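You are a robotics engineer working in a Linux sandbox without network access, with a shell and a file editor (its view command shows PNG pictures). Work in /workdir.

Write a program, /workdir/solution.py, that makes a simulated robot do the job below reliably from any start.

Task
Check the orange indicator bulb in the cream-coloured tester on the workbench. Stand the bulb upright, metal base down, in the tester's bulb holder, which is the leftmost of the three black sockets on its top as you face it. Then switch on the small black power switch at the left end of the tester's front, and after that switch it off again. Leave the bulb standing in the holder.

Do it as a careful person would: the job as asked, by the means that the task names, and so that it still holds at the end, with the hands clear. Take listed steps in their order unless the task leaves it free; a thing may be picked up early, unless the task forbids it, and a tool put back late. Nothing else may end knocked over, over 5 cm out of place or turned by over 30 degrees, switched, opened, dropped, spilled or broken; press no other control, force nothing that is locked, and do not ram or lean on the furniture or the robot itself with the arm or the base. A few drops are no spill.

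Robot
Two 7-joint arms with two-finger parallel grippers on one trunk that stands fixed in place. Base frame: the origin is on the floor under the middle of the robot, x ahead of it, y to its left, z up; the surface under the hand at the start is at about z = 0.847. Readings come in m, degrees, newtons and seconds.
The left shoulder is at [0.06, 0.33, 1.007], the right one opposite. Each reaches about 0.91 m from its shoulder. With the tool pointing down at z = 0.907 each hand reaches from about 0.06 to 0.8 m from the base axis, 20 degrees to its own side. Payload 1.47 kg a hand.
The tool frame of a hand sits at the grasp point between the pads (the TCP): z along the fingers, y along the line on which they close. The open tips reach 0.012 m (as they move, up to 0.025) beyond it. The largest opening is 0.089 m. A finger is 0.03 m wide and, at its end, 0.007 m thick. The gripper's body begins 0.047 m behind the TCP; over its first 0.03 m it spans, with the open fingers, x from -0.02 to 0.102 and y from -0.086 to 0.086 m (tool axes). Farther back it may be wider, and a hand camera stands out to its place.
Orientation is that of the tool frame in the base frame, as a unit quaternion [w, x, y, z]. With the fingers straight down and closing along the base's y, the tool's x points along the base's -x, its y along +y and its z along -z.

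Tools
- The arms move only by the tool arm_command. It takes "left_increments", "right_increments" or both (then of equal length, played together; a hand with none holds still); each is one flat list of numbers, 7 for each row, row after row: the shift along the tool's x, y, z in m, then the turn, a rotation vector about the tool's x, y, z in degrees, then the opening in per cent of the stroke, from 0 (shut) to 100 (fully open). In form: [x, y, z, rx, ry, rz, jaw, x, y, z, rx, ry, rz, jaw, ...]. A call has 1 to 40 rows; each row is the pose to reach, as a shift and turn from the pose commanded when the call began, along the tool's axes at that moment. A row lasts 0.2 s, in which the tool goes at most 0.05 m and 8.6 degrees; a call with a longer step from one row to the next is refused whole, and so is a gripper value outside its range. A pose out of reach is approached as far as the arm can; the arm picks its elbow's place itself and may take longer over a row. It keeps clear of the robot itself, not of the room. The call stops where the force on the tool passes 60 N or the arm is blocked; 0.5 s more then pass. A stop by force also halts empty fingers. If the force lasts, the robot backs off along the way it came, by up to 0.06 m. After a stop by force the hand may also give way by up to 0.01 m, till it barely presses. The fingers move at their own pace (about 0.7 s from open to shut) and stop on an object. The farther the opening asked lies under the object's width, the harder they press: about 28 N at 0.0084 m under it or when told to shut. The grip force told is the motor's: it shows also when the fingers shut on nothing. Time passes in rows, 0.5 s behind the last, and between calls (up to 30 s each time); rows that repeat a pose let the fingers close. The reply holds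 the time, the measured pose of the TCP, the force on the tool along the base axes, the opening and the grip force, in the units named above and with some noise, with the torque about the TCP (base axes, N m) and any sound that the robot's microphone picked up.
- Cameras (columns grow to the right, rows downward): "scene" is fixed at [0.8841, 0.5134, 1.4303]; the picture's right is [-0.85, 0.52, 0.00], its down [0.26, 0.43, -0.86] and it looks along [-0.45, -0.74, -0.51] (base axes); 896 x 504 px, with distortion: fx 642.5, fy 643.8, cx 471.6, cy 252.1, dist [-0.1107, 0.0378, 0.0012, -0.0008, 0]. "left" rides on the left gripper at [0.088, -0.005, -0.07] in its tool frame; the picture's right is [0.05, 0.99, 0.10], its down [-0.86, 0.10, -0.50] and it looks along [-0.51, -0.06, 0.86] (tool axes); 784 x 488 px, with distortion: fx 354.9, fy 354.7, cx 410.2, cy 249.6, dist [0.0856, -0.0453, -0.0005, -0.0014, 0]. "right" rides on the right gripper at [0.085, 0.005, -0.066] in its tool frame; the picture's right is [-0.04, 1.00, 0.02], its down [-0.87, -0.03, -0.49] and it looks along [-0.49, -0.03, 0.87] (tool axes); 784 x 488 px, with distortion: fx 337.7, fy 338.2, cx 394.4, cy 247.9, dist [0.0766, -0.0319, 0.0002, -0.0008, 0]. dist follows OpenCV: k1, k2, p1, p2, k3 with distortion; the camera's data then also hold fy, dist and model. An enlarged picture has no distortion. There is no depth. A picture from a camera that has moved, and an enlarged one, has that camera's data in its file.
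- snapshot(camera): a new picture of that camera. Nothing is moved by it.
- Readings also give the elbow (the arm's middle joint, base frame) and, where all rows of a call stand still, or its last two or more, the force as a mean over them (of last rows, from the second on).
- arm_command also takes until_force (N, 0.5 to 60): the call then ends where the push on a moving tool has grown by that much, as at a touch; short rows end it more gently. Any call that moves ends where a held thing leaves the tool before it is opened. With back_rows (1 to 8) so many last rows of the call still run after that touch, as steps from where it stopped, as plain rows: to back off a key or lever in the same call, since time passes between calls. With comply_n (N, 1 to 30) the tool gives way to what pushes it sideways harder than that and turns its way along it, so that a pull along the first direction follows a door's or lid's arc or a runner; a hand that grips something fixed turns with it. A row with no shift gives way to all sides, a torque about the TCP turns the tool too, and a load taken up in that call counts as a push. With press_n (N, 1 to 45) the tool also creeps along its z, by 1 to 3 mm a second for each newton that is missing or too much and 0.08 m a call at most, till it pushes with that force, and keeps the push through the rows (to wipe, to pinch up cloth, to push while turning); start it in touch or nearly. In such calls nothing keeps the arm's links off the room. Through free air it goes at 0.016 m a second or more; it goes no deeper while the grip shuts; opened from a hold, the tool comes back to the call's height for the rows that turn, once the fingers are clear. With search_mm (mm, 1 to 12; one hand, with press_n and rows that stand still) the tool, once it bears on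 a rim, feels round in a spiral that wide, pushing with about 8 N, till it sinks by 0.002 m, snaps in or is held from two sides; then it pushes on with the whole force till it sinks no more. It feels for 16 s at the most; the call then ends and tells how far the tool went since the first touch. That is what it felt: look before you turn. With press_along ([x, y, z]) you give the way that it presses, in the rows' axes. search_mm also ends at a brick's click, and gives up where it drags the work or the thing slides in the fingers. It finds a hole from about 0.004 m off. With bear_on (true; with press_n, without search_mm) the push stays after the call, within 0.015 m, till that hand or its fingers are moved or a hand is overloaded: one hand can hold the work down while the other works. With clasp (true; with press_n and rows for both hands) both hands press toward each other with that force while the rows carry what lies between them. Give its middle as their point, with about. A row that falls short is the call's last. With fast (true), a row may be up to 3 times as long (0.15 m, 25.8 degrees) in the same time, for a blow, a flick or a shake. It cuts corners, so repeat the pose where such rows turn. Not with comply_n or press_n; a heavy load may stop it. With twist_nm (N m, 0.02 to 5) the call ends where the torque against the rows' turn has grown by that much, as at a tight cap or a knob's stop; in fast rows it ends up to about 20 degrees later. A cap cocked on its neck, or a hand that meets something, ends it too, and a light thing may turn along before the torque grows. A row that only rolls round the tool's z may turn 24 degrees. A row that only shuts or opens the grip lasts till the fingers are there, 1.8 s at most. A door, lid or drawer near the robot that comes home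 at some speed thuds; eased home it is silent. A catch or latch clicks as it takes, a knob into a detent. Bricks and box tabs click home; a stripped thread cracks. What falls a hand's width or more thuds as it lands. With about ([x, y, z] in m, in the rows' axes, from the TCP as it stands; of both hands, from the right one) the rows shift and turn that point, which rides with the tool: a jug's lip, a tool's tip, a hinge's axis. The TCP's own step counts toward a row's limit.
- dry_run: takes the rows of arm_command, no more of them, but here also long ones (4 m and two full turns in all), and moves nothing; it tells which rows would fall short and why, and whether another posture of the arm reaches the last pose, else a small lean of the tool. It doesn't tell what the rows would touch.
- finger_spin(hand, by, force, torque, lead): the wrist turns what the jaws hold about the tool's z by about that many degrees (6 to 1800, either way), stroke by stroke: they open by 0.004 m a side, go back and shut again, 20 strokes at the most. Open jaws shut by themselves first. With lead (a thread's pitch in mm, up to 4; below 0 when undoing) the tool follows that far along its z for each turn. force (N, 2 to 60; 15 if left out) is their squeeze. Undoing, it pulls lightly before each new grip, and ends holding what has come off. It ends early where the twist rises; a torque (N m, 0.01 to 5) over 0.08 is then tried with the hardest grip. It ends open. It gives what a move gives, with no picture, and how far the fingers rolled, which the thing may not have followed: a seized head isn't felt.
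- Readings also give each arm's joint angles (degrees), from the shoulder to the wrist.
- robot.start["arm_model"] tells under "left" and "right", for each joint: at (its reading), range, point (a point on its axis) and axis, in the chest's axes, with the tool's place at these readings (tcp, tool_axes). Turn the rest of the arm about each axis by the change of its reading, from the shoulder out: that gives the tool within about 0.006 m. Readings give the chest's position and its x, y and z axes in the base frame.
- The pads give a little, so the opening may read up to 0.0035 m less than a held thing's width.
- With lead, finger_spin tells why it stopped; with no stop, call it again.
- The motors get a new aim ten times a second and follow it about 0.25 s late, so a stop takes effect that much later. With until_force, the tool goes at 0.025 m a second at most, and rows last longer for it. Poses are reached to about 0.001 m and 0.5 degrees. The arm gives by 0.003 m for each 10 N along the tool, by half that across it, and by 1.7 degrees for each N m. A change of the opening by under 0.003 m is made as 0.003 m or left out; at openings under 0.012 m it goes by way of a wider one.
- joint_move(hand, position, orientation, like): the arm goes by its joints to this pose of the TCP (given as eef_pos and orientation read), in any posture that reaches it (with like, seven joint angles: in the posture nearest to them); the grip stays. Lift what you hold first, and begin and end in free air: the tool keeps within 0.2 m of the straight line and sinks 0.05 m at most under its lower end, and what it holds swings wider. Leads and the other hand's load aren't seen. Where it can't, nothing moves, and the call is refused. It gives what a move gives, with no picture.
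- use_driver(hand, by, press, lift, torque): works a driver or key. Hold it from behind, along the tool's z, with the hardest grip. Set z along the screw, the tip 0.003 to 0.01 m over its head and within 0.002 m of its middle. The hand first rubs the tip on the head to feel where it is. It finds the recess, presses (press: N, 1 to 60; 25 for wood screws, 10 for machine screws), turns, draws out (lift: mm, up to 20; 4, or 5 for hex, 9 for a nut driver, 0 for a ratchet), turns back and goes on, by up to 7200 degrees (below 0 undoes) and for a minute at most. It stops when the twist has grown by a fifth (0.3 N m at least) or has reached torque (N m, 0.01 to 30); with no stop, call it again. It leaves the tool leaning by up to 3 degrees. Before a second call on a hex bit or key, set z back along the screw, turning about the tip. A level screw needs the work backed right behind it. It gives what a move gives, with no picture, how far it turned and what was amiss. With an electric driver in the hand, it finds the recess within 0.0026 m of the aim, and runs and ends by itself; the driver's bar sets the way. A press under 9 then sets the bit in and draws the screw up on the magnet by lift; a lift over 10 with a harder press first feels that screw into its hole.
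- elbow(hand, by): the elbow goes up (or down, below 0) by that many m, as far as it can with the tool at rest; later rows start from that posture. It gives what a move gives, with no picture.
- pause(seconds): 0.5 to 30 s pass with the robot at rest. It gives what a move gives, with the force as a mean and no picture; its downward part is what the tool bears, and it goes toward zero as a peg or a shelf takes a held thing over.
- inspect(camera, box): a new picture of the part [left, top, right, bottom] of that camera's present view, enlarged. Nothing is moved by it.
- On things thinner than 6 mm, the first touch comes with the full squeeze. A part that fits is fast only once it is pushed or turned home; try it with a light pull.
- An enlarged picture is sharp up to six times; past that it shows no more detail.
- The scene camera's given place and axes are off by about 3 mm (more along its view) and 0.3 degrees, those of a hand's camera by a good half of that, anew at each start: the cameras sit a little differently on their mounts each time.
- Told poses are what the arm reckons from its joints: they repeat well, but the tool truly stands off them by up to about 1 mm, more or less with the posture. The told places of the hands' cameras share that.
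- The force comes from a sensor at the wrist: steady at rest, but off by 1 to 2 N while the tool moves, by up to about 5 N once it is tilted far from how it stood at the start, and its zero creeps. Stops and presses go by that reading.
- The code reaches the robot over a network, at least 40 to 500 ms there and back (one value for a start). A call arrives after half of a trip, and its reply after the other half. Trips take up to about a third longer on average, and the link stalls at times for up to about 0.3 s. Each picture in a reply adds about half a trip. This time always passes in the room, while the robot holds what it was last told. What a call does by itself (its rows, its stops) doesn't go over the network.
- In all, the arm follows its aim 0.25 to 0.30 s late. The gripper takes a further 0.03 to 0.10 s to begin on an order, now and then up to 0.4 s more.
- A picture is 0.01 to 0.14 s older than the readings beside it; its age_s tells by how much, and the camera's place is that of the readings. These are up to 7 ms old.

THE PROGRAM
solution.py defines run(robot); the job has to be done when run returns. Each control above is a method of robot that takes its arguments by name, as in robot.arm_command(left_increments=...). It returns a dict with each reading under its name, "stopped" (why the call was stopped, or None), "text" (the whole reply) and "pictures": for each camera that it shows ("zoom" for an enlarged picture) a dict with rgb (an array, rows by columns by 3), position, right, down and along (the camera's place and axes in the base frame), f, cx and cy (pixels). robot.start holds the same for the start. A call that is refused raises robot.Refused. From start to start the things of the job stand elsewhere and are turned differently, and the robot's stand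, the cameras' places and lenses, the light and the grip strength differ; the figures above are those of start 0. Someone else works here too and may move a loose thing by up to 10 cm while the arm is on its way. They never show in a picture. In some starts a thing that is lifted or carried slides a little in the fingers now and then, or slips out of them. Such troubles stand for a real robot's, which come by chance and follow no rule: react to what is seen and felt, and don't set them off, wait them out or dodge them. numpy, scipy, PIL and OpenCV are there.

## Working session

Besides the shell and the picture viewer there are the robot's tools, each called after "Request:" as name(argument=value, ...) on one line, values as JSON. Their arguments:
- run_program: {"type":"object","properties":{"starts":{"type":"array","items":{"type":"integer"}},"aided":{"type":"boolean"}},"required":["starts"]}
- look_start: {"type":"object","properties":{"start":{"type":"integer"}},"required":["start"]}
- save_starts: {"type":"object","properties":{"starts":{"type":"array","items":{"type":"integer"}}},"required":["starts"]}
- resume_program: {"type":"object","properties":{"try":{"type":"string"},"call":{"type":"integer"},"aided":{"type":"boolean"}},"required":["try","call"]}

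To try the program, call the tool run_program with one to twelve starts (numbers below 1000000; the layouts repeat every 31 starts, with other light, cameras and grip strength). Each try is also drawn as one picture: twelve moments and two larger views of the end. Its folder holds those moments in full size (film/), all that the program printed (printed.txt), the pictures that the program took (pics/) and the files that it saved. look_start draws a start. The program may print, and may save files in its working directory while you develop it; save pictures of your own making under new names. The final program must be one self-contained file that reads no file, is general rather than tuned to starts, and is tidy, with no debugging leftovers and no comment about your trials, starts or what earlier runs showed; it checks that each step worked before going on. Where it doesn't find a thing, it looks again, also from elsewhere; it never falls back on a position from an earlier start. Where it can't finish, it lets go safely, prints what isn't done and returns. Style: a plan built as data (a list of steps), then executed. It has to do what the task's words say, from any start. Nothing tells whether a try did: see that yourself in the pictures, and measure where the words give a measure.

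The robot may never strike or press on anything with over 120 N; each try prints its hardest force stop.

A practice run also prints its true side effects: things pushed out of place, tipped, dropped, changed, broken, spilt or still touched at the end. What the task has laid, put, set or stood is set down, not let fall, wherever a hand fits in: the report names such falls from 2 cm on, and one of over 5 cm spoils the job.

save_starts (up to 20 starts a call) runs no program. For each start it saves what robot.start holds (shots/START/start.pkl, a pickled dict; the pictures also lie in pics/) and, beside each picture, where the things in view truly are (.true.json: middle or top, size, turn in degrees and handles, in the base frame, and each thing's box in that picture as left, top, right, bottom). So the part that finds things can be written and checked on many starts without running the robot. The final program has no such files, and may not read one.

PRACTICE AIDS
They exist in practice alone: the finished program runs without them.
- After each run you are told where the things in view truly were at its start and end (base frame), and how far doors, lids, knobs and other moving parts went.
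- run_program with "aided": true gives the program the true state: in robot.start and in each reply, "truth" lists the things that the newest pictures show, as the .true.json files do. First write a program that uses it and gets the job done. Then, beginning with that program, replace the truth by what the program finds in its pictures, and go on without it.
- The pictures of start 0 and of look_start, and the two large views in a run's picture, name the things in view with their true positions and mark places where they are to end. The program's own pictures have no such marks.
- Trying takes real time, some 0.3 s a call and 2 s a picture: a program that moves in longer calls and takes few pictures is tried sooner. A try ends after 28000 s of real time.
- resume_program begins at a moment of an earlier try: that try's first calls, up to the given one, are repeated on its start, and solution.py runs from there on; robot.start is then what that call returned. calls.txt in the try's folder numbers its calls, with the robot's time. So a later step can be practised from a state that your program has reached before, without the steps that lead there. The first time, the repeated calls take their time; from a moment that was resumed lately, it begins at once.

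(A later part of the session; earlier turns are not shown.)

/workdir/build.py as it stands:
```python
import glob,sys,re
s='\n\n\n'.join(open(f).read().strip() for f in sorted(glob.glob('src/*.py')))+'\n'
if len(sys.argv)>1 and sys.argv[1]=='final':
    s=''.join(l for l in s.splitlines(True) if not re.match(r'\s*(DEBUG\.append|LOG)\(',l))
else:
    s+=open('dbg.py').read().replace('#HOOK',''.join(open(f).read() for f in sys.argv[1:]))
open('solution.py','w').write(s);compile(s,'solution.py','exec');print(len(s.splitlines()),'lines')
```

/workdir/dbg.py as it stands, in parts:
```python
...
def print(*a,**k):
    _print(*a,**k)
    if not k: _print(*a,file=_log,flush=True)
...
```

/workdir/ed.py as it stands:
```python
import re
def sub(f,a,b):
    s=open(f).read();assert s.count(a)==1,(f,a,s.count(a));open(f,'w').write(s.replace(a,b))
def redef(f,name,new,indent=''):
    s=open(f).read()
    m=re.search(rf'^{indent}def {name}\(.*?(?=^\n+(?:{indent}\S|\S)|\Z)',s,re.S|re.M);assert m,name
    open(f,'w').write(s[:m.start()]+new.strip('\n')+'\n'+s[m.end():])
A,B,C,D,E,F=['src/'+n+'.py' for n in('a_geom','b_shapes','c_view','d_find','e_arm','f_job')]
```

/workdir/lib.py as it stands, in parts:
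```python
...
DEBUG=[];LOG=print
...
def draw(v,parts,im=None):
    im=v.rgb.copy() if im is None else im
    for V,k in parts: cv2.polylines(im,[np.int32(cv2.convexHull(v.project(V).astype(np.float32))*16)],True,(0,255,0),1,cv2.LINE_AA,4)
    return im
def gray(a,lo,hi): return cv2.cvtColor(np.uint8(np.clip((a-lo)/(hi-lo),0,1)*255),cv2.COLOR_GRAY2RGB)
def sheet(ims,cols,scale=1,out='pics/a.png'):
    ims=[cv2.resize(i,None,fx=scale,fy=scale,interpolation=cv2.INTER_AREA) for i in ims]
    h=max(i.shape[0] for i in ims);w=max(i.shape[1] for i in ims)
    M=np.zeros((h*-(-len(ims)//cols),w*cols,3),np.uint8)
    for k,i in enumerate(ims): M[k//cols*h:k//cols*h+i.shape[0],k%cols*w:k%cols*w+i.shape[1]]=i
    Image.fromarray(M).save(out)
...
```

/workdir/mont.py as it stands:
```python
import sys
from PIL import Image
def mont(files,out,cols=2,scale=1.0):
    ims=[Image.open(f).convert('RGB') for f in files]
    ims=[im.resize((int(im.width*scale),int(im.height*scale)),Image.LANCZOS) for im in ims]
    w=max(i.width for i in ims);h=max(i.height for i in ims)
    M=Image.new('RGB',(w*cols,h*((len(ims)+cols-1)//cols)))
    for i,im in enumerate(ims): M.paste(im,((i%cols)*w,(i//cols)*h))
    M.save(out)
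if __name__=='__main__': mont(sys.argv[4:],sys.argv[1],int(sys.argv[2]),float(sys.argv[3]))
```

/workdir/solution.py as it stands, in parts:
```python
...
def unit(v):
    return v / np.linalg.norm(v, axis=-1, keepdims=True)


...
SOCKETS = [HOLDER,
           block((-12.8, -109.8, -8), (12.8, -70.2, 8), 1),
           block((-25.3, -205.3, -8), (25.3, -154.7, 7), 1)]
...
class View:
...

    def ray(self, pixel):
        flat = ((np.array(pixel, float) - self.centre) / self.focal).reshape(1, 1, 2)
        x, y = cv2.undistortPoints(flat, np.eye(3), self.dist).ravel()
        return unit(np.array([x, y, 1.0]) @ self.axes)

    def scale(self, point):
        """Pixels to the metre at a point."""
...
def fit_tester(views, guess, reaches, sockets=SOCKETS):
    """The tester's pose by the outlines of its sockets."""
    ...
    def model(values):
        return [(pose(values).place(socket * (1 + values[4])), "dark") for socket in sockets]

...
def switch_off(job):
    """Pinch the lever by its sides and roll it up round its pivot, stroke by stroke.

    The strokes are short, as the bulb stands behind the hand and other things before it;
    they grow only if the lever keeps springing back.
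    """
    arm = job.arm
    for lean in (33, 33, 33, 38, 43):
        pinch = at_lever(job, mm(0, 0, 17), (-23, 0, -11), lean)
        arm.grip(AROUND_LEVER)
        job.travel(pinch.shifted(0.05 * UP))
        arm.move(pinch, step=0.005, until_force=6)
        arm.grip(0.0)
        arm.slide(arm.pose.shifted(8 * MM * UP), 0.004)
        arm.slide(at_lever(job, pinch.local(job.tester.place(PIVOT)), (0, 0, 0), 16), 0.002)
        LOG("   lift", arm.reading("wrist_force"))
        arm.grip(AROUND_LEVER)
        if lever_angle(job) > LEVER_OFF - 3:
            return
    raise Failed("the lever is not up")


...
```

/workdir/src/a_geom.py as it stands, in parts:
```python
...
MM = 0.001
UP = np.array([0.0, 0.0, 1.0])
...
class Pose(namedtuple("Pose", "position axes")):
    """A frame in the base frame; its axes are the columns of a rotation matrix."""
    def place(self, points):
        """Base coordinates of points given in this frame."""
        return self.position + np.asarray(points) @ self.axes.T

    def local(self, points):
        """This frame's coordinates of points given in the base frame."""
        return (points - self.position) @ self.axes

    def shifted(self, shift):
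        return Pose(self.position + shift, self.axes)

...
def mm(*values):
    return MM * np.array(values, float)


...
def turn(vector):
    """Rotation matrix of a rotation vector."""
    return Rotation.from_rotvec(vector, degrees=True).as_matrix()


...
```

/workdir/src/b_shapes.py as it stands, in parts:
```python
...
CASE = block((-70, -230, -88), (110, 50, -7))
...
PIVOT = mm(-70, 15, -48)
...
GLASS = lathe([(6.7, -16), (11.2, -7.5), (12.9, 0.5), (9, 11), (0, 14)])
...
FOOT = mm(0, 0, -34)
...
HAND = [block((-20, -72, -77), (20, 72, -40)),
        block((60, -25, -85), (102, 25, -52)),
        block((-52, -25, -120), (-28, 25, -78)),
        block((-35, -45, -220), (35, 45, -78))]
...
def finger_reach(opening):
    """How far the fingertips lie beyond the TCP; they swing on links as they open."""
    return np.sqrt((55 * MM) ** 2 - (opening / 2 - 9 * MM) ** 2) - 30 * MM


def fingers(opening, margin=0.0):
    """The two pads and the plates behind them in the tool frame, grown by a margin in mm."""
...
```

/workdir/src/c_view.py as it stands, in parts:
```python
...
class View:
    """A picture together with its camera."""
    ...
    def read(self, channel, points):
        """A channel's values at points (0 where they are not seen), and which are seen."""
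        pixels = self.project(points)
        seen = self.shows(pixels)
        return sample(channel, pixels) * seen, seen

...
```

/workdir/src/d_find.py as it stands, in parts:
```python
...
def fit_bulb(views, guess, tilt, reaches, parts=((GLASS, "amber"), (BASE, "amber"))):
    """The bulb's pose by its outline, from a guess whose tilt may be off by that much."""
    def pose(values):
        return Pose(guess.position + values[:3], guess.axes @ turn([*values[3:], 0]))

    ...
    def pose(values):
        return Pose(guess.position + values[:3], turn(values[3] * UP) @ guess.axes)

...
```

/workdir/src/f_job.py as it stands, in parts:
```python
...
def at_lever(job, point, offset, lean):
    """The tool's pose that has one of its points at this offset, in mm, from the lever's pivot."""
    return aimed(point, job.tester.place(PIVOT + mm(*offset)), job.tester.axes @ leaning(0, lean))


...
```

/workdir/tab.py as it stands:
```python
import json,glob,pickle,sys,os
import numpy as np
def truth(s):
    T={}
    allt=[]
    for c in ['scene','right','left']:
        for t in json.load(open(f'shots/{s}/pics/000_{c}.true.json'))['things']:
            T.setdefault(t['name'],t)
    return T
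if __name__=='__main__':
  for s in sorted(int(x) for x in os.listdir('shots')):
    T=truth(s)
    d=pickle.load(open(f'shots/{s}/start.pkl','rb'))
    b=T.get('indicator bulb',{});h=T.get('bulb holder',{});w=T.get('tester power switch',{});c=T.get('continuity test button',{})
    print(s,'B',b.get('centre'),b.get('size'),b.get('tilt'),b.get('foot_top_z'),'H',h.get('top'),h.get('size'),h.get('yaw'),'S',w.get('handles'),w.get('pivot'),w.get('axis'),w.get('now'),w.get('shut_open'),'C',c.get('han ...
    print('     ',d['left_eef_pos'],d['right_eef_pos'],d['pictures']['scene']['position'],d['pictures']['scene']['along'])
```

```bash
cd /workdir && cat > t17.py <<'E'
from lib import *
from scipy.optimize import nnls
class J: tester=Pose(np.zeros(3),np.eye(3))
def dist(V,p):
    A=np.vstack([(V-p).T/MM,np.full(len(V),1e3)]);w,_=nnls(A,np.r_[0,0,0,1e3]);return np.linalg.norm((V-p).T@w)/MM
def gap(pose,op,p): return min(dist(pose.place(b),p) for b in fingers(op)+HAND)-13.2
for xy in ((-130,36),(-134,33),(-138,32),(-128,30),(-128,28),(-132,30),(-128,34)):
    p=mm(*xy,-54);out=[]
    tips=finger_reach(0)*UP
    P=at_lever(J,tips,(-23,-3,17),22)
    out.append([gap(P.shifted(w*MM*np.array([-.33,0,-.94])),0,p) for w in(21,24,36)])
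    for lean in(33,38,43):
        pinch=at_lever(J,mm(0,0,17),(-23,0,-11),lean)
        out.append([gap(pinch,0.02,p),gap(pinch,0.012,p)])
    print(xy,*[np.round(o,1) for o in out])
E
python t17.py
```

```text
(-130, 36) [8.  6.9 2.9] [-0.4  1.3] [-2.5 -0.5] [-4.7 -2.3]
(-134, 33) [8.5 7.  2.2] [2.4 3.1] [0.  0.8] [-2.1 -1.2]
(-138, 32) [10.9  9.2  3.4] [5.7 6.1] [3.5 3.9] [1.4 1.9]
(-128, 30) [ 2.3  1.  -2.5] [-2.7 -2.5] [-4.8 -4.6] [-7.1 -6.9]
(-128, 28) [ 1.  -0.5 -4.3] [-2.7 -2.7] [-4.8 -4.8] [-7.1 -7.1]
(-132, 30) [ 5.2  3.6 -1.3] [0.7 0.8] [-1.6 -1.5] [-3.9 -3.8]
(-128, 34) [5.3 4.2 0.1] [-2.5 -1.2] [-4.6 -3. ] [-6.9 -4.8]
```

```bash
cd /workdir && cat > t18.py <<'E'
exec(open('t17.py').read().split('for xy in')[0])
def hd(A,B):
    D=(A[:,None]-B[None]).reshape(-1,3)
    from scipy.spatial import ConvexHull
    return dist(D[ConvexHull(D).vertices],np.zeros(3))
for off in((-23,0,-11),(-21.5,0,-11),(-22,0,-10),(-21,0,-9)):
    pinch=at_lever(J,mm(0,0,17),off,33);out=[]
    for lean in(33,24,16):
        P=at_lever(J,pinch.local(PIVOT),(0,0,0),lean)
        out.append([min(hd(P.place(b),CASE) for b in fingers(.012)+fingers(.02)),min(hd(P.place(b),CASE) for b in HAND),min(hd(P.place(b),GLASS[::2]-FOOT) for b in HAND)])
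    print(off,'tail',round(gap(pinch,.02,mm(-128,30,-54)),1),*np.round(out,1))
E
python t18.py; awk 'length>100{print FILENAME": "FNR": "length}' src/*.py; python -m pyflakes --version
```

```text
(-23, 0, -11) tail -2.7 [ 6.7 37.8 37. ] [ 7.8 31.7 20.5] [ 8.6 26.7  5.9]
(-21.5, 0, -11) tail -1.4 [ 5.2 36.3 35.6] [ 6.3 30.2 19.1] [ 7.2 25.2  4.4]
(-22, 0, -10) tail -1.3 [ 5.7 37.  36.4] [ 6.6 30.9 19.7] [ 7.3 26.1  5. ]
(-21, 0, -9) tail 0.1 [ 4.7 36.3 35.8] [ 5.5 30.3 19. ] [ 6.1 25.5  4. ]
src/f_job.py: 186: 112
src/f_job.py: 194: 225
python3.13: No module named pyflakes
```

```bash
cd /workdir && python - <<'E'
from ed import *
sub(F,"mm(0, 0, 17), (-23, 0, -11), lean)","mm(0, 0, 17), (-22, 0, -10), lean)")
E
python build.py final && awk 'length>100{print FILENAME": "FNR": "length}' solution.py; python - <<'E'
import ast,re,collections
s=open('/workdir/solution.py').read();t=ast.parse(s)
words=collections.Counter(re.findall(r'[A-Za-z_]\w*',s))
names=set()
for n in ast.walk(t):
    if isinstance(n,(ast.FunctionDef,ast.ClassDef)): names.add(n.name)
    if isinstance(n,ast.Name) and isinstance(n.ctx,ast.Store): names.add(n.id)
    if isinstance(n,ast.Attribute) and isinstance(n.ctx,ast.Store): names.add(n.attr)
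    if isinstance(n,ast.alias): names.add(n.asname or n.name)
    if isinstance(n,ast.arg): names.add(n.arg)
print([n for n in names if words[n]<2])
E
grep -n "sockets=\|partial\|LOG\|DEBUG" solution.py
```

```text
1012 lines
['partial', 'run', 'ray']
10:from functools import cached_property, partial
435:def fit_tester(views, guess, reaches, sockets=SOCKETS):
```

View /workdir/runs/023_start66/film.png

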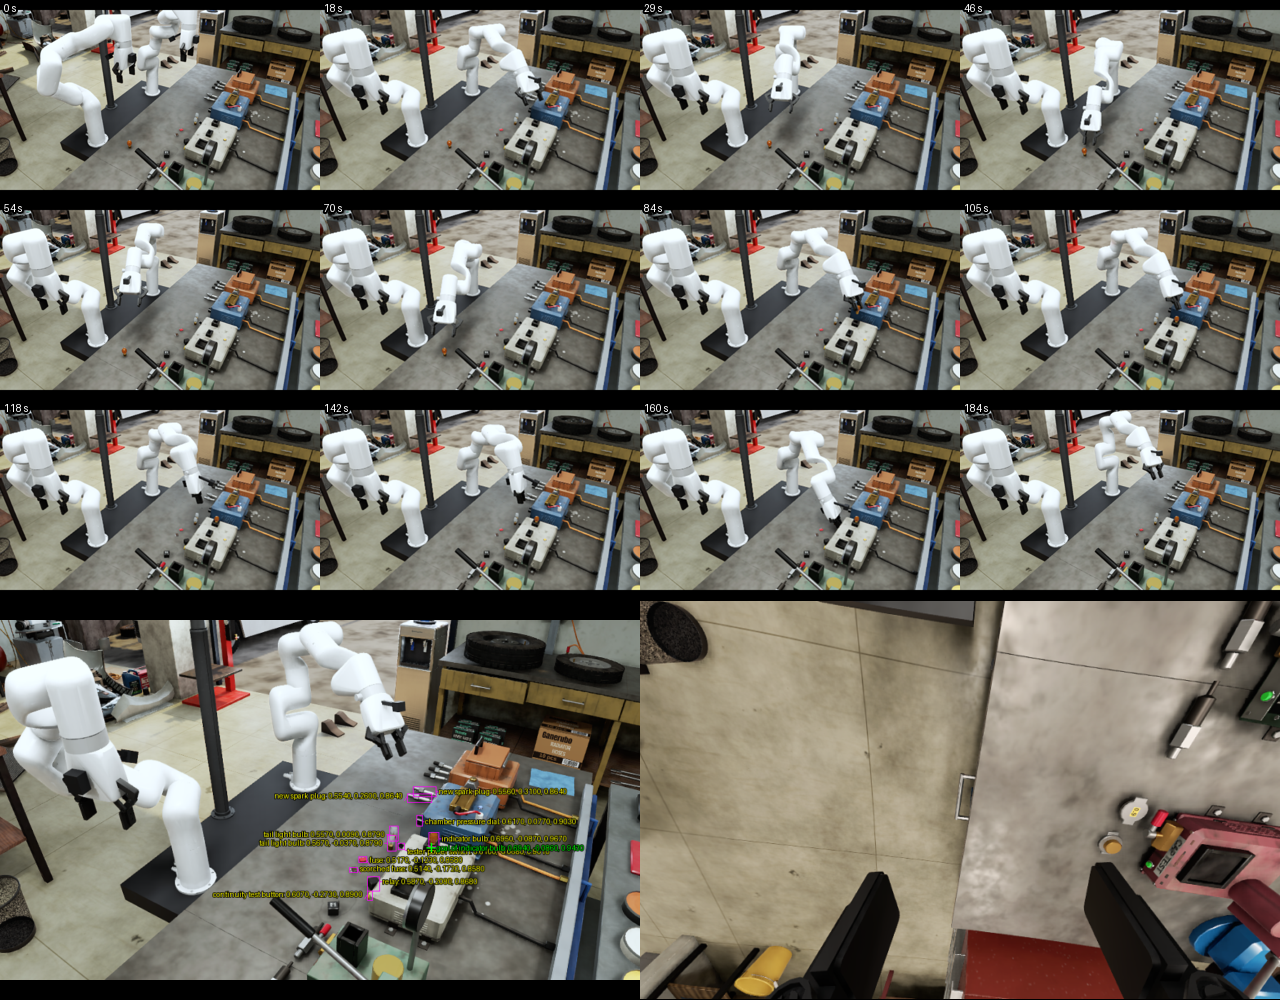

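```bash
cd /workdir && python - <<'E'
from ed import *
sub(A,"cached_property, partial","cached_property")
sub(C,'''    def ray(self, pixel):
        flat = ((np.array(pixel, float) - self.centre) / self.focal).reshape(1, 1, 2)
        x, y = cv2.undistortPoints(flat, np.eye(3), self.dist).ravel()
        return unit(np.array([x, y, 1.0]) @ self.axes)

''','')
sub(D,"def fit_tester(views, guess, reaches, sockets=SOCKETS):","def fit_tester(views, guess, reaches):")
sub(D,'''"dark") for socket in sockets]''','''"dark") for socket in SOCKETS]''')
E
python build.py final && grep -n -i "truth\|debug\|LOG(\|open(\|start [0-9]" solution.py; python -c "import solution"; cp solution.py /tmp/final_v1.py
```

```text
1007 lines
222:        return -np.log(self.smooth.mean(2) + 40)
243:        return np.log(np.maximum(green - 0.65 * blue, 0) + 30)
```

Request:
run_program(starts=[16,17,18,19,20])

```text
start 16: the program ran to its end; ended at 142 s after 86 calls; force stops 0; side effects: none; picture: runs/025_start16/film.png
truly, at the start (base frame, m): indicator bulb middle [0.42, -0.09, 0.875], turned -9.0 degrees; bulb holder top [0.716, 0.135, 0.939], turned -91.0 degrees; tester power switch middle [0.632, 0.152, 0.898], turned to 0.0 degrees (shut 0.0, open 50.0); relay middle [0.532, -0.056, 0.866], turned -132.0 degrees; tail light bulb middle [0.581, 0.236, 0.875], turned -48.0 degrees; tail light bulb middle [0.585, 0.183, 0.875], turned -140.0 degrees; relay middle [0.512, 0.038, 0.866], turned -5.0 degrees; fuse middle [0.547, 0.105, 0.854], turned 138.0 degrees; continuity test button middle [0.633, -0.053, 0.886], slid to -0.0 (shut 0.0, open 0.006); chamber pressure dial middle [0.637, 0.297, 0.899], turned to 0.0 degrees (shut 0.0, open 180.0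); scorched fuse middle [0.598, 0.118, 0.854], turned 32.0 degrees; injector tester bleed valve middle [0.586, -0.217, 0.883], turned to 90.0 degrees (shut 0.0, open 90.0); diesel injector middle [0.562, -0.229, 0.863], turned -1.0 degrees; injector tester lever middle [0.676, -0.376, 1.074], turned to -0.0 degrees (shut 0.0, open 35.0); spark test button middle [0.643, 0.421, 0.901], slid to -0.0 (shut 0.0, open 0.006)
truly, at the end (base frame, m): indicator bulb middle [0.717, 0.135, 0.963], turned 24.0 degrees; bulb holder top [0.716, 0.135, 0.939], turned -91.0 degrees; tester power switch middle [0.632, 0.152, 0.898], turned to 0.0 degrees (shut 0.0, open 50.0); tail light bulb middle [0.585, 0.183, 0.875], turned -140.0 degrees; tail light bulb middle [0.581, 0.236, 0.875], turned -48.0 degrees; chamber pressure dial middle [0.637, 0.297, 0.899], turned to 0.0 degrees (shut 0.0, open 180.0); fuse middle [0.547, 0.105, 0.854], turned 138.0 degrees; scorched fuse middle [0.598, 0.118, 0.854], turned 32.0 degrees; relay middle [0.512, 0.038, 0.866], turned -5.0 degrees; continuity test button middle [0.633, -0.053, 0.886], slid to -0.0 (shut 0.0, open 0.006); relay middle [0.532, -0.056, 0.866], turned -132.0 degrees; new spark plug middle [0.57, 0.478, 0.86], turned 1.0 degrees; new spark plug middle [0.572, 0.528, 0.86], turned -6.0 degrees
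truly, parts that move: tester power switch turns from 0 (shut) to 50 (open) degrees: 0 at the start, 0 to 50 on the way, 0 at the end; continuity test button slides from 0 (shut) to 6 (open) mm: -0 at the start, -0 to -0 on the way, -0 at the end; chamber pressure dial turns from 0 (shut) to 180 (open) degrees: 0 at the start, 0 to 0 on the way, 0 at the end; injector tester bleed valve turns from 0 (shut) to 90 (open) degrees: 90 at the start, 90 to 90 on the way, 90 at the end; injector tester lever turns from 0 (shut) to 35 (open) degrees: -0 at the start, -0 to -0 on the way, -0 at the end; spark test button slides from 0 (shut) to 6 (open) mm: -0 at the start, -0 to -0 on the way, -0 at the end; main bench second drawer slides from 0 (shut) to 340 (open) mm: 0 at the start, 0 to 0 on the way, 0 at the end
Done: the bulb stands in the holder; the tester was switched on and off.

start 17: the program ran to its end; ended at 119 s after 86 calls; force stops 0; side effects: none; picture: runs/025_start17/film.png
truly, at the start (base frame, m): indicator bulb middle [0.299, -0.165, 0.868], turned -69.0 degrees; bulb holder top [0.7, -0.121, 0.932], turned -97.0 degrees; tester power switch middle [0.619, -0.096, 0.891], turned to 0.0 degrees (shut 0.0, open 50.0); relay middle [0.489, -0.238, 0.858], turned -155.0 degrees; scorched fuse middle [0.498, -0.169, 0.847], turned 82.0 degrees; tail light bulb middle [0.567, -0.002, 0.868], turned -154.0 degrees; relay middle [0.547, -0.313, 0.858], turned -114.0 degrees; fuse middle [0.538, -0.178, 0.847], turned 76.0 degrees; tail light bulb middle [0.562, -0.066, 0.868], turned -35.0 degrees; continuity test button middle [0.599, -0.301, 0.879], slid to -0.0 (shut 0.0, open 0.006); chamber pressure dial middle [0.637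, 0.047, 0.892], turned to 0.0 degrees (shut 0.0, open 180.0); injector tester bleed valve middle [0.537, -0.459, 0.876], turned to 90.0 degrees (shut 0.0, open 90.0); diesel injector middle [0.511, -0.469, 0.856], turned -7.0 degrees
truly, at the end (base frame, m): indicator bulb middle [0.701, -0.122, 0.956], turned -40.0 degrees; bulb holder top [0.7, -0.121, 0.932], turned -97.0 degrees; tester power switch middle [0.619, -0.096, 0.891], turned to -0.0 degrees (shut 0.0, open 50.0); tail light bulb middle [0.567, -0.002, 0.868], turned -154.0 degrees; chamber pressure dial middle [0.637, 0.047, 0.892], turned to 0.0 degrees (shut 0.0, open 180.0); tail light bulb middle [0.562, -0.066, 0.868], turned -35.0 degrees; scorched fuse middle [0.498, -0.169, 0.847], turned 82.0 degrees; fuse middle [0.538, -0.178, 0.847], turned 76.0 degrees; relay middle [0.489, -0.238, 0.858], turned -155.0 degrees; continuity test button middle [0.599, -0.301, 0.879], slid to -0.0 (shut 0.0, open 0.006); relay middle [0.547, -0.313, 0.858], turned -114.0 degrees; injector tester lever middle [0.611, -0.626, 1.066], turned to -0.0 degrees (shut 0.0, open 35.0)
truly, parts that move: tester power switch turns from 0 (shut) to 50 (open) degrees: 0 at the start, 0 to 50 on the way, -0 at the end; continuity test button slides from 0 (shut) to 6 (open) mm: -0 at the start, -0 to -0 on the way, -0 at the end; chamber pressure dial turns from 0 (shut) to 180 (open) degrees: 0 at the start, 0 to 0 on the way, 0 at the end; injector tester bleed valve turns from 0 (shut) to 90 (open) degrees: 90 at the start, 90 to 90 on the way, 90 at the end; injector tester lever turns from 0 (shut) to 35 (open) degrees: -0 at the start, -0 to -0 on the way, -0 at the end; spark test button slides from 0 (shut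) to 6 (open) mm: -0 at the start, -0 to -0 on the way, -0 at the end; main bench second drawer slides from 0 (shut) to 340 (open) mm: 0 at the start, 0 to 0 on the way, 0 at the end
Done: the bulb stands in the holder; the tester was switched on and off.

start 18: the program ran to its end; ended at 339 s after 207 calls; force stops 0; side effects: none; picture: runs/025_start18/film.png
truly, at the start (base frame, m): indicator bulb middle [0.631, 0.027, 0.881], turned -41.0 degrees; bulb holder top [0.706, -0.04, 0.945], turned -94.0 degrees; tester power switch middle [0.623, -0.02, 0.903], turned to 0.0 degrees (shut 0.0, open 50.0); relay middle [0.544, -0.118, 0.871], turned -150.0 degrees; fuse middle [0.513, -0.048, 0.86], turned 144.0 degrees; relay middle [0.583, -0.252, 0.871], turned -75.0 degrees; continuity test button middle [0.616, -0.225, 0.892], slid to -0.0 (shut 0.0, open 0.006); new spark plug middle [0.515, 0.276, 0.866], turned -39.0 degrees; scorched fuse middle [0.605, -0.138, 0.86], turned 59.0 degrees; tail light bulb middle [0.581, 0.012, 0.881], turned -40.0 degrees; tail light bulb middle [0.576, 0.066, 0.881], turned -102.0 degrees; injector tester bleed valve middle [0.562, -0.387, 0.889], turned to 90.0 degrees (shut 0.0, open 90.0); chamber pressure dial middle [0.633, 0.124, 0.905], turned to 0.0 degrees (shut 0.0, open 180.0); diesel injector middle [0.537, -0.398, 0.869], turned -4.0 degrees; spark test button middle [0.645, 0.249, 0.907], slid to -0.0 (shut 0.0, open 0.006); main bench second drawer middle [0.396, -0.131, 0.724], slid to 0.0 (shut 0.0, open 0.34)
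truly, at the end (base frame, m): indicator bulb middle [0.631, 0.027, 0.881], turned -41.0 degrees; bulb holder top [0.706, -0.04, 0.945], turned -94.0 degrees; tester power switch middle [0.623, -0.02, 0.903], turned to 0.0 degrees (shut 0.0, open 50.0); tail light bulb middle [0.581, 0.012, 0.881], turned -40.0 degrees; relay middle [0.544, -0.118, 0.871], turned -150.0 degrees; tail light bulb middle [0.576, 0.066, 0.881], turned -102.0 degrees; scorched fuse middle [0.605, -0.138, 0.86], turned 59.0 degrees; fuse middle [0.513, -0.048, 0.86], turned 144.0 degrees; chamber pressure dial middle [0.633, 0.124, 0.905], turned to 0.0 degrees (shut 0.0, open 180.0); continuity test button middle [0.616, -0.225, 0.892], slid to -0.0 (shut 0.0, open 0.006); relay middle [0.583, -0.252, 0.871], turned -75.0 degrees; spark test button middle [0.645, 0.249, 0.907], slid to -0.0 (shut 0.0, open 0.006); new spark plug middle [0.515, 0.276, 0.866], turned -39.0 degrees
truly, parts that move: tester power switch turns from 0 (shut) to 50 (open) degrees: 0 at the start, 0 to 0 on the way, 0 at the end; continuity test button slides from 0 (shut) to 6 (open) mm: -0 at the start, -0 to -0 on the way, -0 at the end; injector tester bleed valve turns from 0 (shut) to 90 (open) degrees: 90 at the start, 90 to 90 on the way, 90 at the end; chamber pressure dial turns from 0 (shut) to 180 (open) degrees: 0 at the start, 0 to 0 on the way, 0 at the end; spark test button slides from 0 (shut) to 6 (open) mm: -0 at the start, -0 to -0 on the way, -0 at the end; main bench second drawer slides from 0 (shut) to 340 (open) mm: 0 at the start, 0 to 0 on the way, 0 at the end; injector tester lever turns from 0 (shut) to 35 (open) degrees: -0 at the start, -0 to -0 on the way, -0 at the end
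Could not choose a grasp: this arm has no way to take the bulb
Could not choose a grasp: this arm has no way to take the bulb
Could not choose a grasp: this arm has no way to take the bulb
Could not choose a grasp: this arm has no way to take the bulb
Could not choose a grasp: this arm has no way to take the bulb
Could not choose a grasp: this arm has no way to take the bulb
Could not choose a grasp: this arm has no way to take the bulb
Could not choose a grasp: this arm has no way to take the bulb
Could not choose a grasp: this arm has no way to take the bulb
Could not choose a grasp: this arm has no way to take the bulb
Could not choose a grasp: this arm has no way to take the bulb
Could not choose a grasp: this arm has no way to take the bulb
Not done: align the hand's camera, measure the tester, find the bulb, choose a grasp, pick up the bulb, hold the bulb by its sides, stand the bulb in the holder, let go of the bulb, see that the bulb stands, switch the tester on, switch the tester off, see that the bulb still stands, take the hand away

start 19: the program ran to its end; ended at 221 s after 141 calls; force stops 0; side effects: none; picture: runs/025_start19/film.png
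truly, at the start (base frame, m): indicator bulb middle [0.311, -0.274, 0.88], turned 61.0 degrees; bulb holder top [0.72, -0.045, 0.944], turned -87.0 degrees; tester power switch middle [0.636, -0.035, 0.903], turned to 0.0 degrees (shut 0.0, open 50.0); relay middle [0.577, -0.244, 0.871], turned -147.0 degrees; relay middle [0.561, -0.305, 0.871], turned -92.0 degrees; scorched fuse middle [0.564, -0.095, 0.859], turned 148.0 degrees; tail light bulb middle [0.588, -0.005, 0.88], turned -102.0 degrees; continuity test button middle [0.652, -0.239, 0.891], slid to -0.0 (shut 0.0, open 0.006); tail light bulb middle [0.576, 0.037, 0.88], turned -87.0 degrees; fuse middle [0.631, -0.08, 0.859], turned 72.0 degrees; injector tester bleed valve middle [0.618, -0.406, 0.888], turned to 90.0 degrees (shut 0.0, open 90.0)
truly, at the end (base frame, m): indicator bulb middle [0.72, -0.046, 0.968], turned -44.0 degrees; bulb holder top [0.72, -0.045, 0.944], turned -87.0 degrees; tester power switch middle [0.636, -0.035, 0.903], turned to 0.1 degrees (shut 0.0, open 50.0); scorched fuse middle [0.564, -0.095, 0.859], turned 148.0 degrees; tail light bulb middle [0.588, -0.005, 0.88], turned -102.0 degrees; continuity test button middle [0.652, -0.239, 0.891], slid to -0.0 (shut 0.0, open 0.006); relay middle [0.577, -0.244, 0.871], turned -147.0 degrees; fuse middle [0.631, -0.08, 0.859], turned 72.0 degrees; tail light bulb middle [0.576, 0.037, 0.88], turned -87.0 degrees; relay middle [0.561, -0.305, 0.871], turned -92.0 degrees; chamber pressure dial middle [0.629, 0.11, 0.904], turned to 0.0 degrees (shut 0.0, open 180.0); injector tester bleed valve middle [0.618, -0.406, 0.888], turned to 90.0 degrees (shut 0.0, open 90.0); diesel injector middle [0.594, -0.42,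 0.869], turned 3.0 degrees; main bench second drawer middle [0.422, -0.172, 0.724], slid to 0.0 (shut 0.0, open 0.34); spark test button middle [0.626, 0.235, 0.906], slid to -0.0 (shut 0.0, open 0.006)
truly, parts that move: tester power switch turns from 0 (shut) to 50 (open) degrees: 0 at the start, 0 to 50 on the way, 0.1 at the end; continuity test button slides from 0 (shut) to 6 (open) mm: -0 at the start, -0 to -0 on the way, -0 at the end; injector tester bleed valve turns from 0 (shut) to 90 (open) degrees: 90 at the start, 90 to 90 on the way, 90 at the end; chamber pressure dial turns from 0 (shut) to 180 (open) degrees: 0 at the start, 0 to 0 on the way, 0 at the end; spark test button slides from 0 (shut) to 6 (open) mm: -0 at the start, -0 to -0 on the way, -0 at the end; main bench second drawer slides from 0 (shut) to 340 (open) mm: 0 at the start, 0 to 0 on the way, 0 at the end; injector tester lever turns from 0 (shut) to 35 (open) degrees: -0 at the start, -0 to -0 on the way, -0 at the end
Could not pick up the bulb: the bulb is no longer where it was
Could not choose a grasp: this arm has no way to take the bulb
Done: the bulb stands in the holder; the tester was switched on and off.

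start 20: the program ran to its end; ended at 257 s after 197 calls; force stops 0; side effects: none; picture: runs/025_start20/film.png
truly, at the start (base frame, m): indicator bulb middle [0.336, -0.264, 0.873], turned -85.0 degrees; bulb holder top [0.751, 0.001, 0.938], turned -87.0 degrees; tester power switch middle [0.667, 0.012, 0.896], turned to 0.0 degrees (shut 0.0, open 50.0); tail light bulb middle [0.607, 0.084, 0.873], turned -87.0 degrees; tail light bulb middle [0.609, 0.039, 0.873], turned -80.0 degrees; chamber pressure dial middle [0.66, 0.157, 0.898], turned to 0.0 degrees (shut 0.0, open 180.0); fuse middle [0.57, -0.002, 0.852], turned 101.0 degrees; spark test button middle [0.657, 0.282, 0.9], slid to -0.0 (shut 0.0, open 0.006); new spark plug middle [0.58, 0.333, 0.859], turned 5.0 degrees; relay middle [0.581, -0.151, 0.863], turned -133.0 degrees
truly, at the end (base frame, m): indicator bulb middle [0.751, 0.001, 0.961], turned -30.0 degrees; bulb holder top [0.751, 0.001, 0.938], turned -87.0 degrees; tester power switch middle [0.667, 0.012, 0.896], turned to 0.0 degrees (shut 0.0, open 50.0); relay middle [0.581, -0.151, 0.863], turned -133.0 degrees; tail light bulb middle [0.609, 0.039, 0.873], turned -80.0 degrees; scorched fuse middle [0.649, -0.072, 0.852], turned 68.0 degrees; continuity test button middle [0.683, -0.193, 0.885], slid to -0.0 (shut 0.0, open 0.006); fuse middle [0.57, -0.002, 0.852], turned 101.0 degrees; tail light bulb middle [0.607, 0.084, 0.873], turned -87.0 degrees; relay middle [0.656, -0.236, 0.863], turned -68.0 degrees; chamber pressure dial middle [0.66, 0.157, 0.898], turned to 0.0 degrees (shut 0.0, open 180.0); injector tester bleed valve middle [0.648, -0.359, 0.881], turned to 90.0 degrees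 (shut 0.0, open 90.0); diesel injector middle [0.625, -0.373, 0.862], turned 3.0 degrees; spark test button middle [0.657, 0.282, 0.9], slid to -0.0 (shut 0.0, open 0.006)
truly, parts that move: tester power switch turns from 0 (shut) to 50 (open) degrees: 0 at the start, 0 to 50 on the way, 0 at the end; chamber pressure dial turns from 0 (shut) to 180 (open) degrees: 0 at the start, 0 to 0 on the way, 0 at the end; spark test button slides from 0 (shut) to 6 (open) mm: -0 at the start, -0 to -0 on the way, -0 at the end; continuity test button slides from 0 (shut) to 6 (open) mm: -0 at the start, -0 to -0 on the way, -0 at the end; main bench second drawer slides from 0 (shut) to 340 (open) mm: 0 at the start, 0 to 0 on the way, 0 at the end; injector tester bleed valve turns from 0 (shut) to 90 (open) degrees: 90 at the start, 90 to 90 on the way, 90 at the end; plug cleaner lid turns from 0 (shut) to 100 (open) degrees: -0 at the start, -0 to -0 on the way, -0 at the end; injector tester lever turns from 0 (shut) to 35 (open) degrees: -0 at the start, -0 to -0 on the way, -0 at the end
Could not pick up the bulb: the bulb is no longer where it was
Could not see that the bulb still stands: the bulb does not stand in the holder
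Could not choose a grasp: this arm has no way to take the bulb
Done: the bulb stands in the holder; the tester was switched on and off.
```

View /workdir/runs/025_start20/film.png

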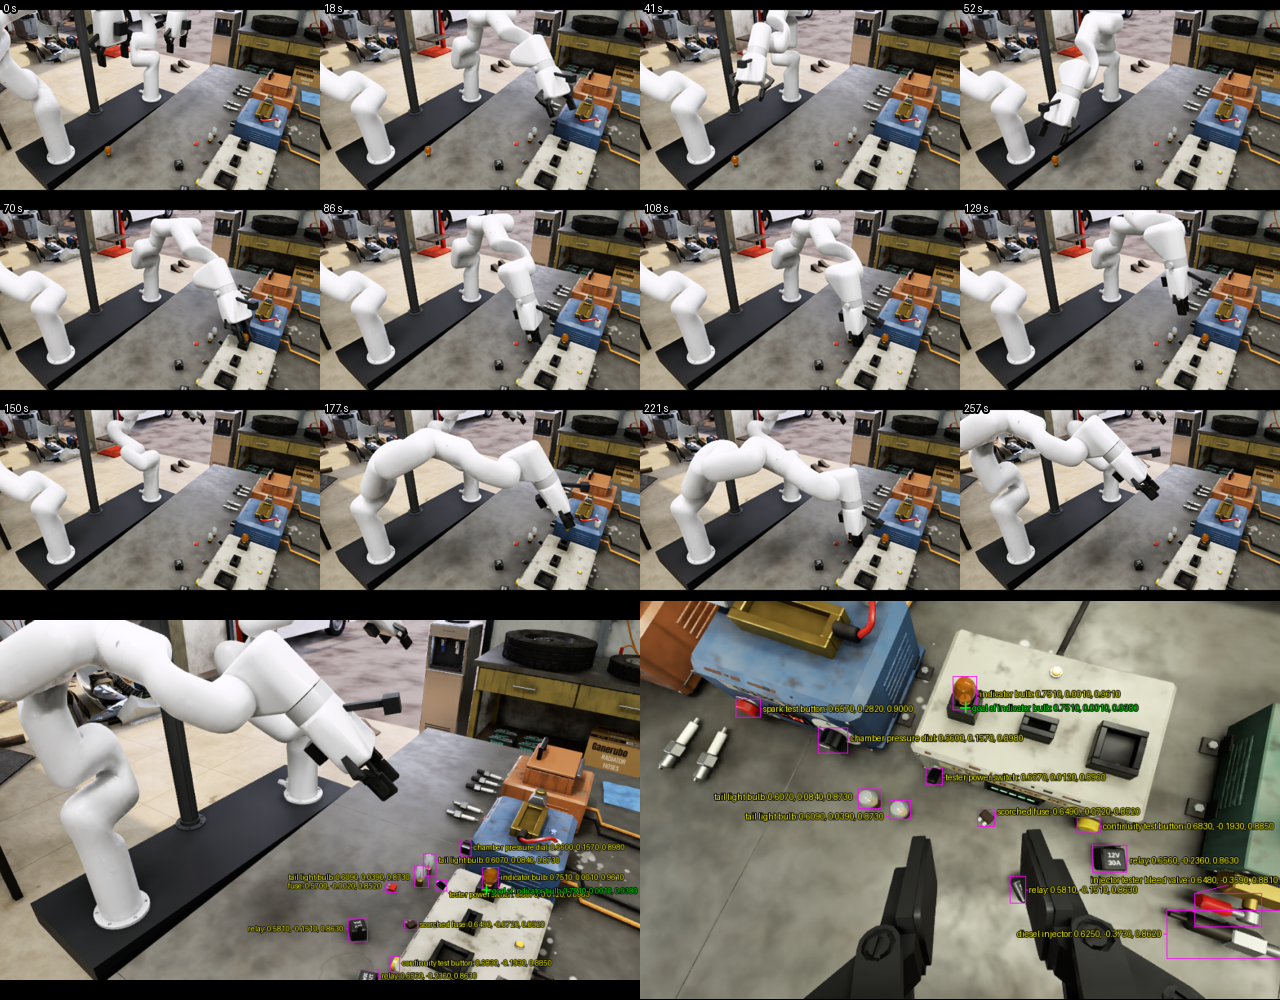

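```bash
cd /workdir
ls runs/025_start20/pics | grep png | tr '\n' ' ' | cut -c1-1500; echo; grep -n -E "inspect|snapshot" runs/025_start20/calls.txt | cut -c1-90
```

```text
000_left.png 000_right.png 000_scene.png 005_zoom.png 008_left.png 011_left.png 012_zoom.png 017_zoom.png 022_zoom.png 028_zoom.png 031_zoom.png 036_scene.png 037_left.png 040_zoom.png 045_zoom.png 051_zoom.png 054_zoom.png 060_zoom.png 062_zoom.png 065_zoom.png 072_zoom.png 091_zoom.png 107_zoom.png 122_zoom.png 128_zoom.png 132_scene.png 133_left.png 135_zoom.png 137_zoom.png 142_zoom.png 144_right.png 148_right.png 149_zoom.png 152_zoom.png 154_zoom.png 158_zoom.png 160_zoom.png 166_zoom.png 168_zoom.png 170_zoom.png 172_zoom.png 179_zoom.png 194_zoom.png 209_zoom.png 223_zoom.png 228_zoom.png 

4:4 11.1 s inspect
6:6 12.5 s snapshot
9:9 16.3 s snapshot
10:10 16.4 s inspect
14:14 20.4 s inspect
18:18 24.2 s inspect
23:23 31.4 s inspect
25:25 35.7 s inspect
29:29 41.1 s snapshot
30:30 41.2 s snapshot
33:33 43.3 s inspect
37:37 46.4 s inspect
42:42 52.9 s inspect
44:44 57.2 s inspect
49:49 65.1 s inspect
51:51 66.9 s inspect
53:53 70.0 s inspect
59:59 76.7 s inspect
75:75 94.1 s inspect
88:88 113.3 s inspect
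100:100 131.7 s inspect
105:105 137.4 s inspect
109:109 140.7 s snapshot
110:110 140.8 s snapshot
112:112 142.0 s inspect
114:114 143.3 s inspect
118:118 153.8 s inspect
120:120 156.1 s snapshot
123:123 159.1 s snapshot
124:124 159.2 s inspect
127:127 162.5 s inspect
129:129 163.9 s inspect
132:132 169.1 s inspect
134:134 173.5 s inspect
139:139 178.9 s inspect
141:141 181.4 s inspect
143:143 182.4 s inspect
145:145 185.6 s inspect
151:151 191.3 s inspect
165:165 207.2 s inspect
178:178 228.4 s inspect
190:190 248.1 s inspect
195:195 254.1 s inspect
```

```bash
cd /workdir/runs/025_start20/pics && python ../../../mont.py /workdir/pics/a.png 2 0.8 072_zoom.png 128_zoom.png 179_zoom.png 228_zoom.png; cat 128_zoom.json; cat 072_zoom.json
```

```text
{"position": [0.7488, -0.0041, 1.1579], "right": [-0.3466, -0.935, 0.0759], "down": [-0.9253, 0.3275, -0.1914], "along": [0.1541, -0.1365, -0.9785], "f": 1101.7, "cx": 505.5, "cy": 29.6, "age_s": 0.122}{"position": [0.7498, -0.0042, 1.1572], "right": [-0.3451, -0.935, 0.0819], "down": [-0.9271, 0.3259, -0.1853], "along": [0.1466, -0.1399, -0.9792], "f": 1097.0, "cx": 510.0, "cy": 32.3, "age_s": 0.112}
```

View /workdir/pics/a.png

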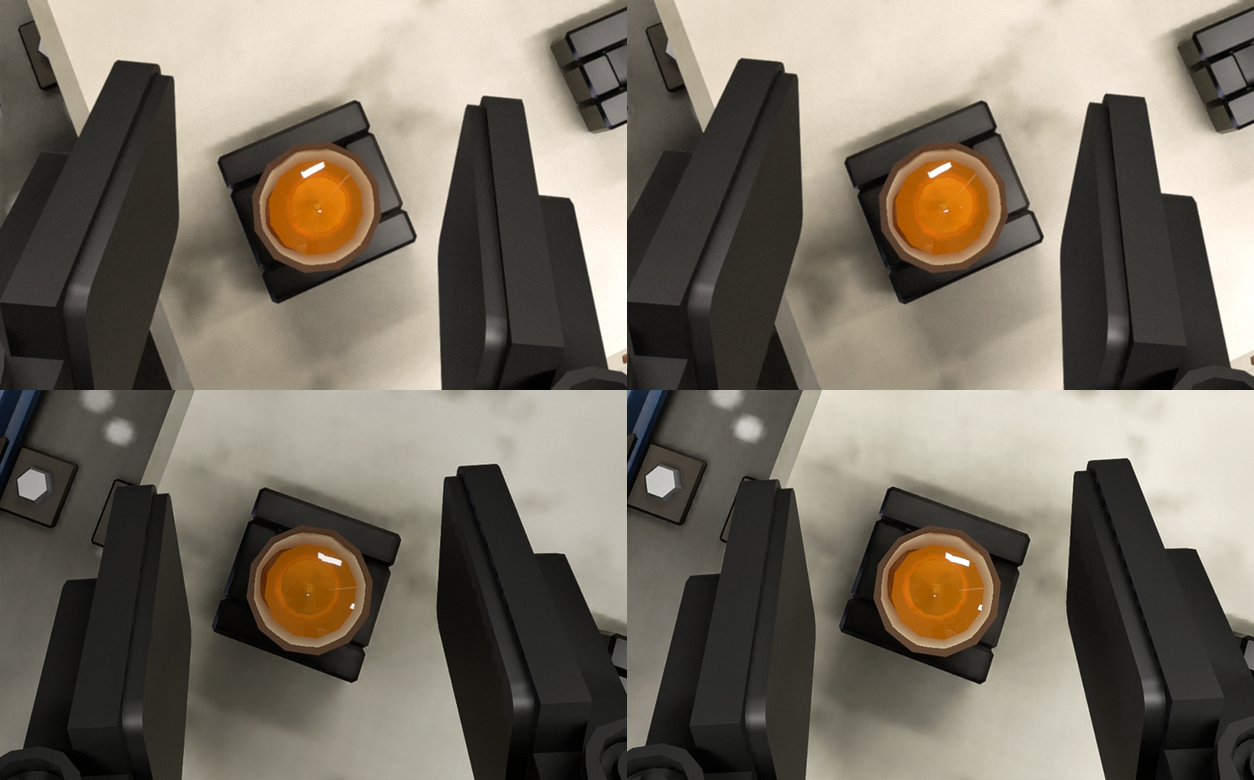

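```bash
cd /workdir && cat >> lib.py <<'E'
import json
def load(f,shift=0.):
    p=json.load(open(f.replace('.png','.json')));p['rgb']=np.array(Image.open(f).convert('RGB'));return View(p,shift)
E
cat > t19.py <<'E'
from lib import *
T=Pose(np.array([0.751,0.001,0.9376]),turn(3*UP));S=T.shifted(-FOOT);ims=[]
for n in('072','128','179','228'):
    v=load(f'runs/025_start20/pics/{n}_zoom.png')
    f=fit_bulb([v],S,1,(8,4,2,1),[(GLASS,'amber')]);print(n,S.local(f.values.position)/MM,f.support)
    ims.append(draw(v,DEBUG[-1],gray(v.amber,0,.6)))
vs=[load(f'runs/025_start20/pics/{n}.png') for n in('008_left','011_left','012_zoom')]
f=fit_tester(vs,T,(8,3,2,1));print(T.local(f.values.position)/MM,f.support)
sheet(ims,2,0.7)
E
python t19.py; for r in 016 023; do for d in runs/${r}_*; do grep -A2 '^check_bulb' $d/log.txt | grep fit_bulb | sed -E 's/.*foot (\[[^]]*\]) tilt [0-9.]+ (\[[^]]*\]).*/\1\2/' | tr -d '\n' | tr -s ' '; echo; done; done
```

```text
072 [-2.63 -0.64  5.39] [1.]
128 [-2.73 -0.46  5.34] [1.]
179 [-1.18  0.79  2.09] [1.]
228 [-1.29  0.88  2.5 ] [1.]
[-2.32 -0.87  7.13] 0.6725139156497537
[ 0.7 -0.4 2.3][100.][ 0.9 -0.5 2.4][100.]
[ 0.5 -0. 1.9][100.][ 0.6 -0.3 1.9][100.]
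[ 0.5 -0.1 3. ][100.][0.3 0.4 3.3][100.]
[0.4 0.5 0.7][100.][0.4 0.8 0.9][100.]
[ 0.8 -0.1 1.8][100.][ 0.7 -0.1 1.7][100.]
[-0.3 0.1 1.2][100.][-0.3 -0.3 1. ][100.]
[ 0. -0.1 1.8][100.][ 0.2 -0. 1.7][100.]
[ 0.2 -0.3 2.6][100.][ 0.1 -0.3 2.6][100.]
[0.1 0.4 2.7][100.]
[ 0.6 -0.5 0.4][100.][ 0.5 -0.3 0.5][100.]
[0.2 0.3 3.7][100.][0.2 0.2 3.6][100.]
[ 0.3 -0.5 2. ][100.][ 0.2 -0.5 2.1][100.]
[0.7 0.6 0.3][100.][0.7 0.2 0.4][100.]
[ 0.7 -0.3 1. ][100.][ 0.7 -0.3 1.3][100.]
[-0.1 0. -0.2][100.][-0. 0. -0.3][100.]
[ 0.5 -0.2 1.5][100.][ 0.4 -0.2 1.8][100.]
[-0.5 0.8 1.4][100.][-0.5 0.6 1.2][100.]
[-0.1 0.5 -0.5][100.][-0.2 0.6 -0.4][100.]
[0.3 0.4 2.5][100.][0.2 0.3 2.5][100.]
[ 0.6 -0.5 0.1][100.][ 0.5 -0.7 0.1][100.]
[ 1. -0. 2.1][100.][1.2 0. 2. ][100.]
[ 0.1 -0.1 -0.6][100.][ 0.1 -0.4 -0.3][100.]
[ 0.3 -0.1 1.3][100.][0.5 0. 1.1][100.]
[-0.5 -1.1 1.9][100.][-0.1 -0.6 1.8][100.]
```

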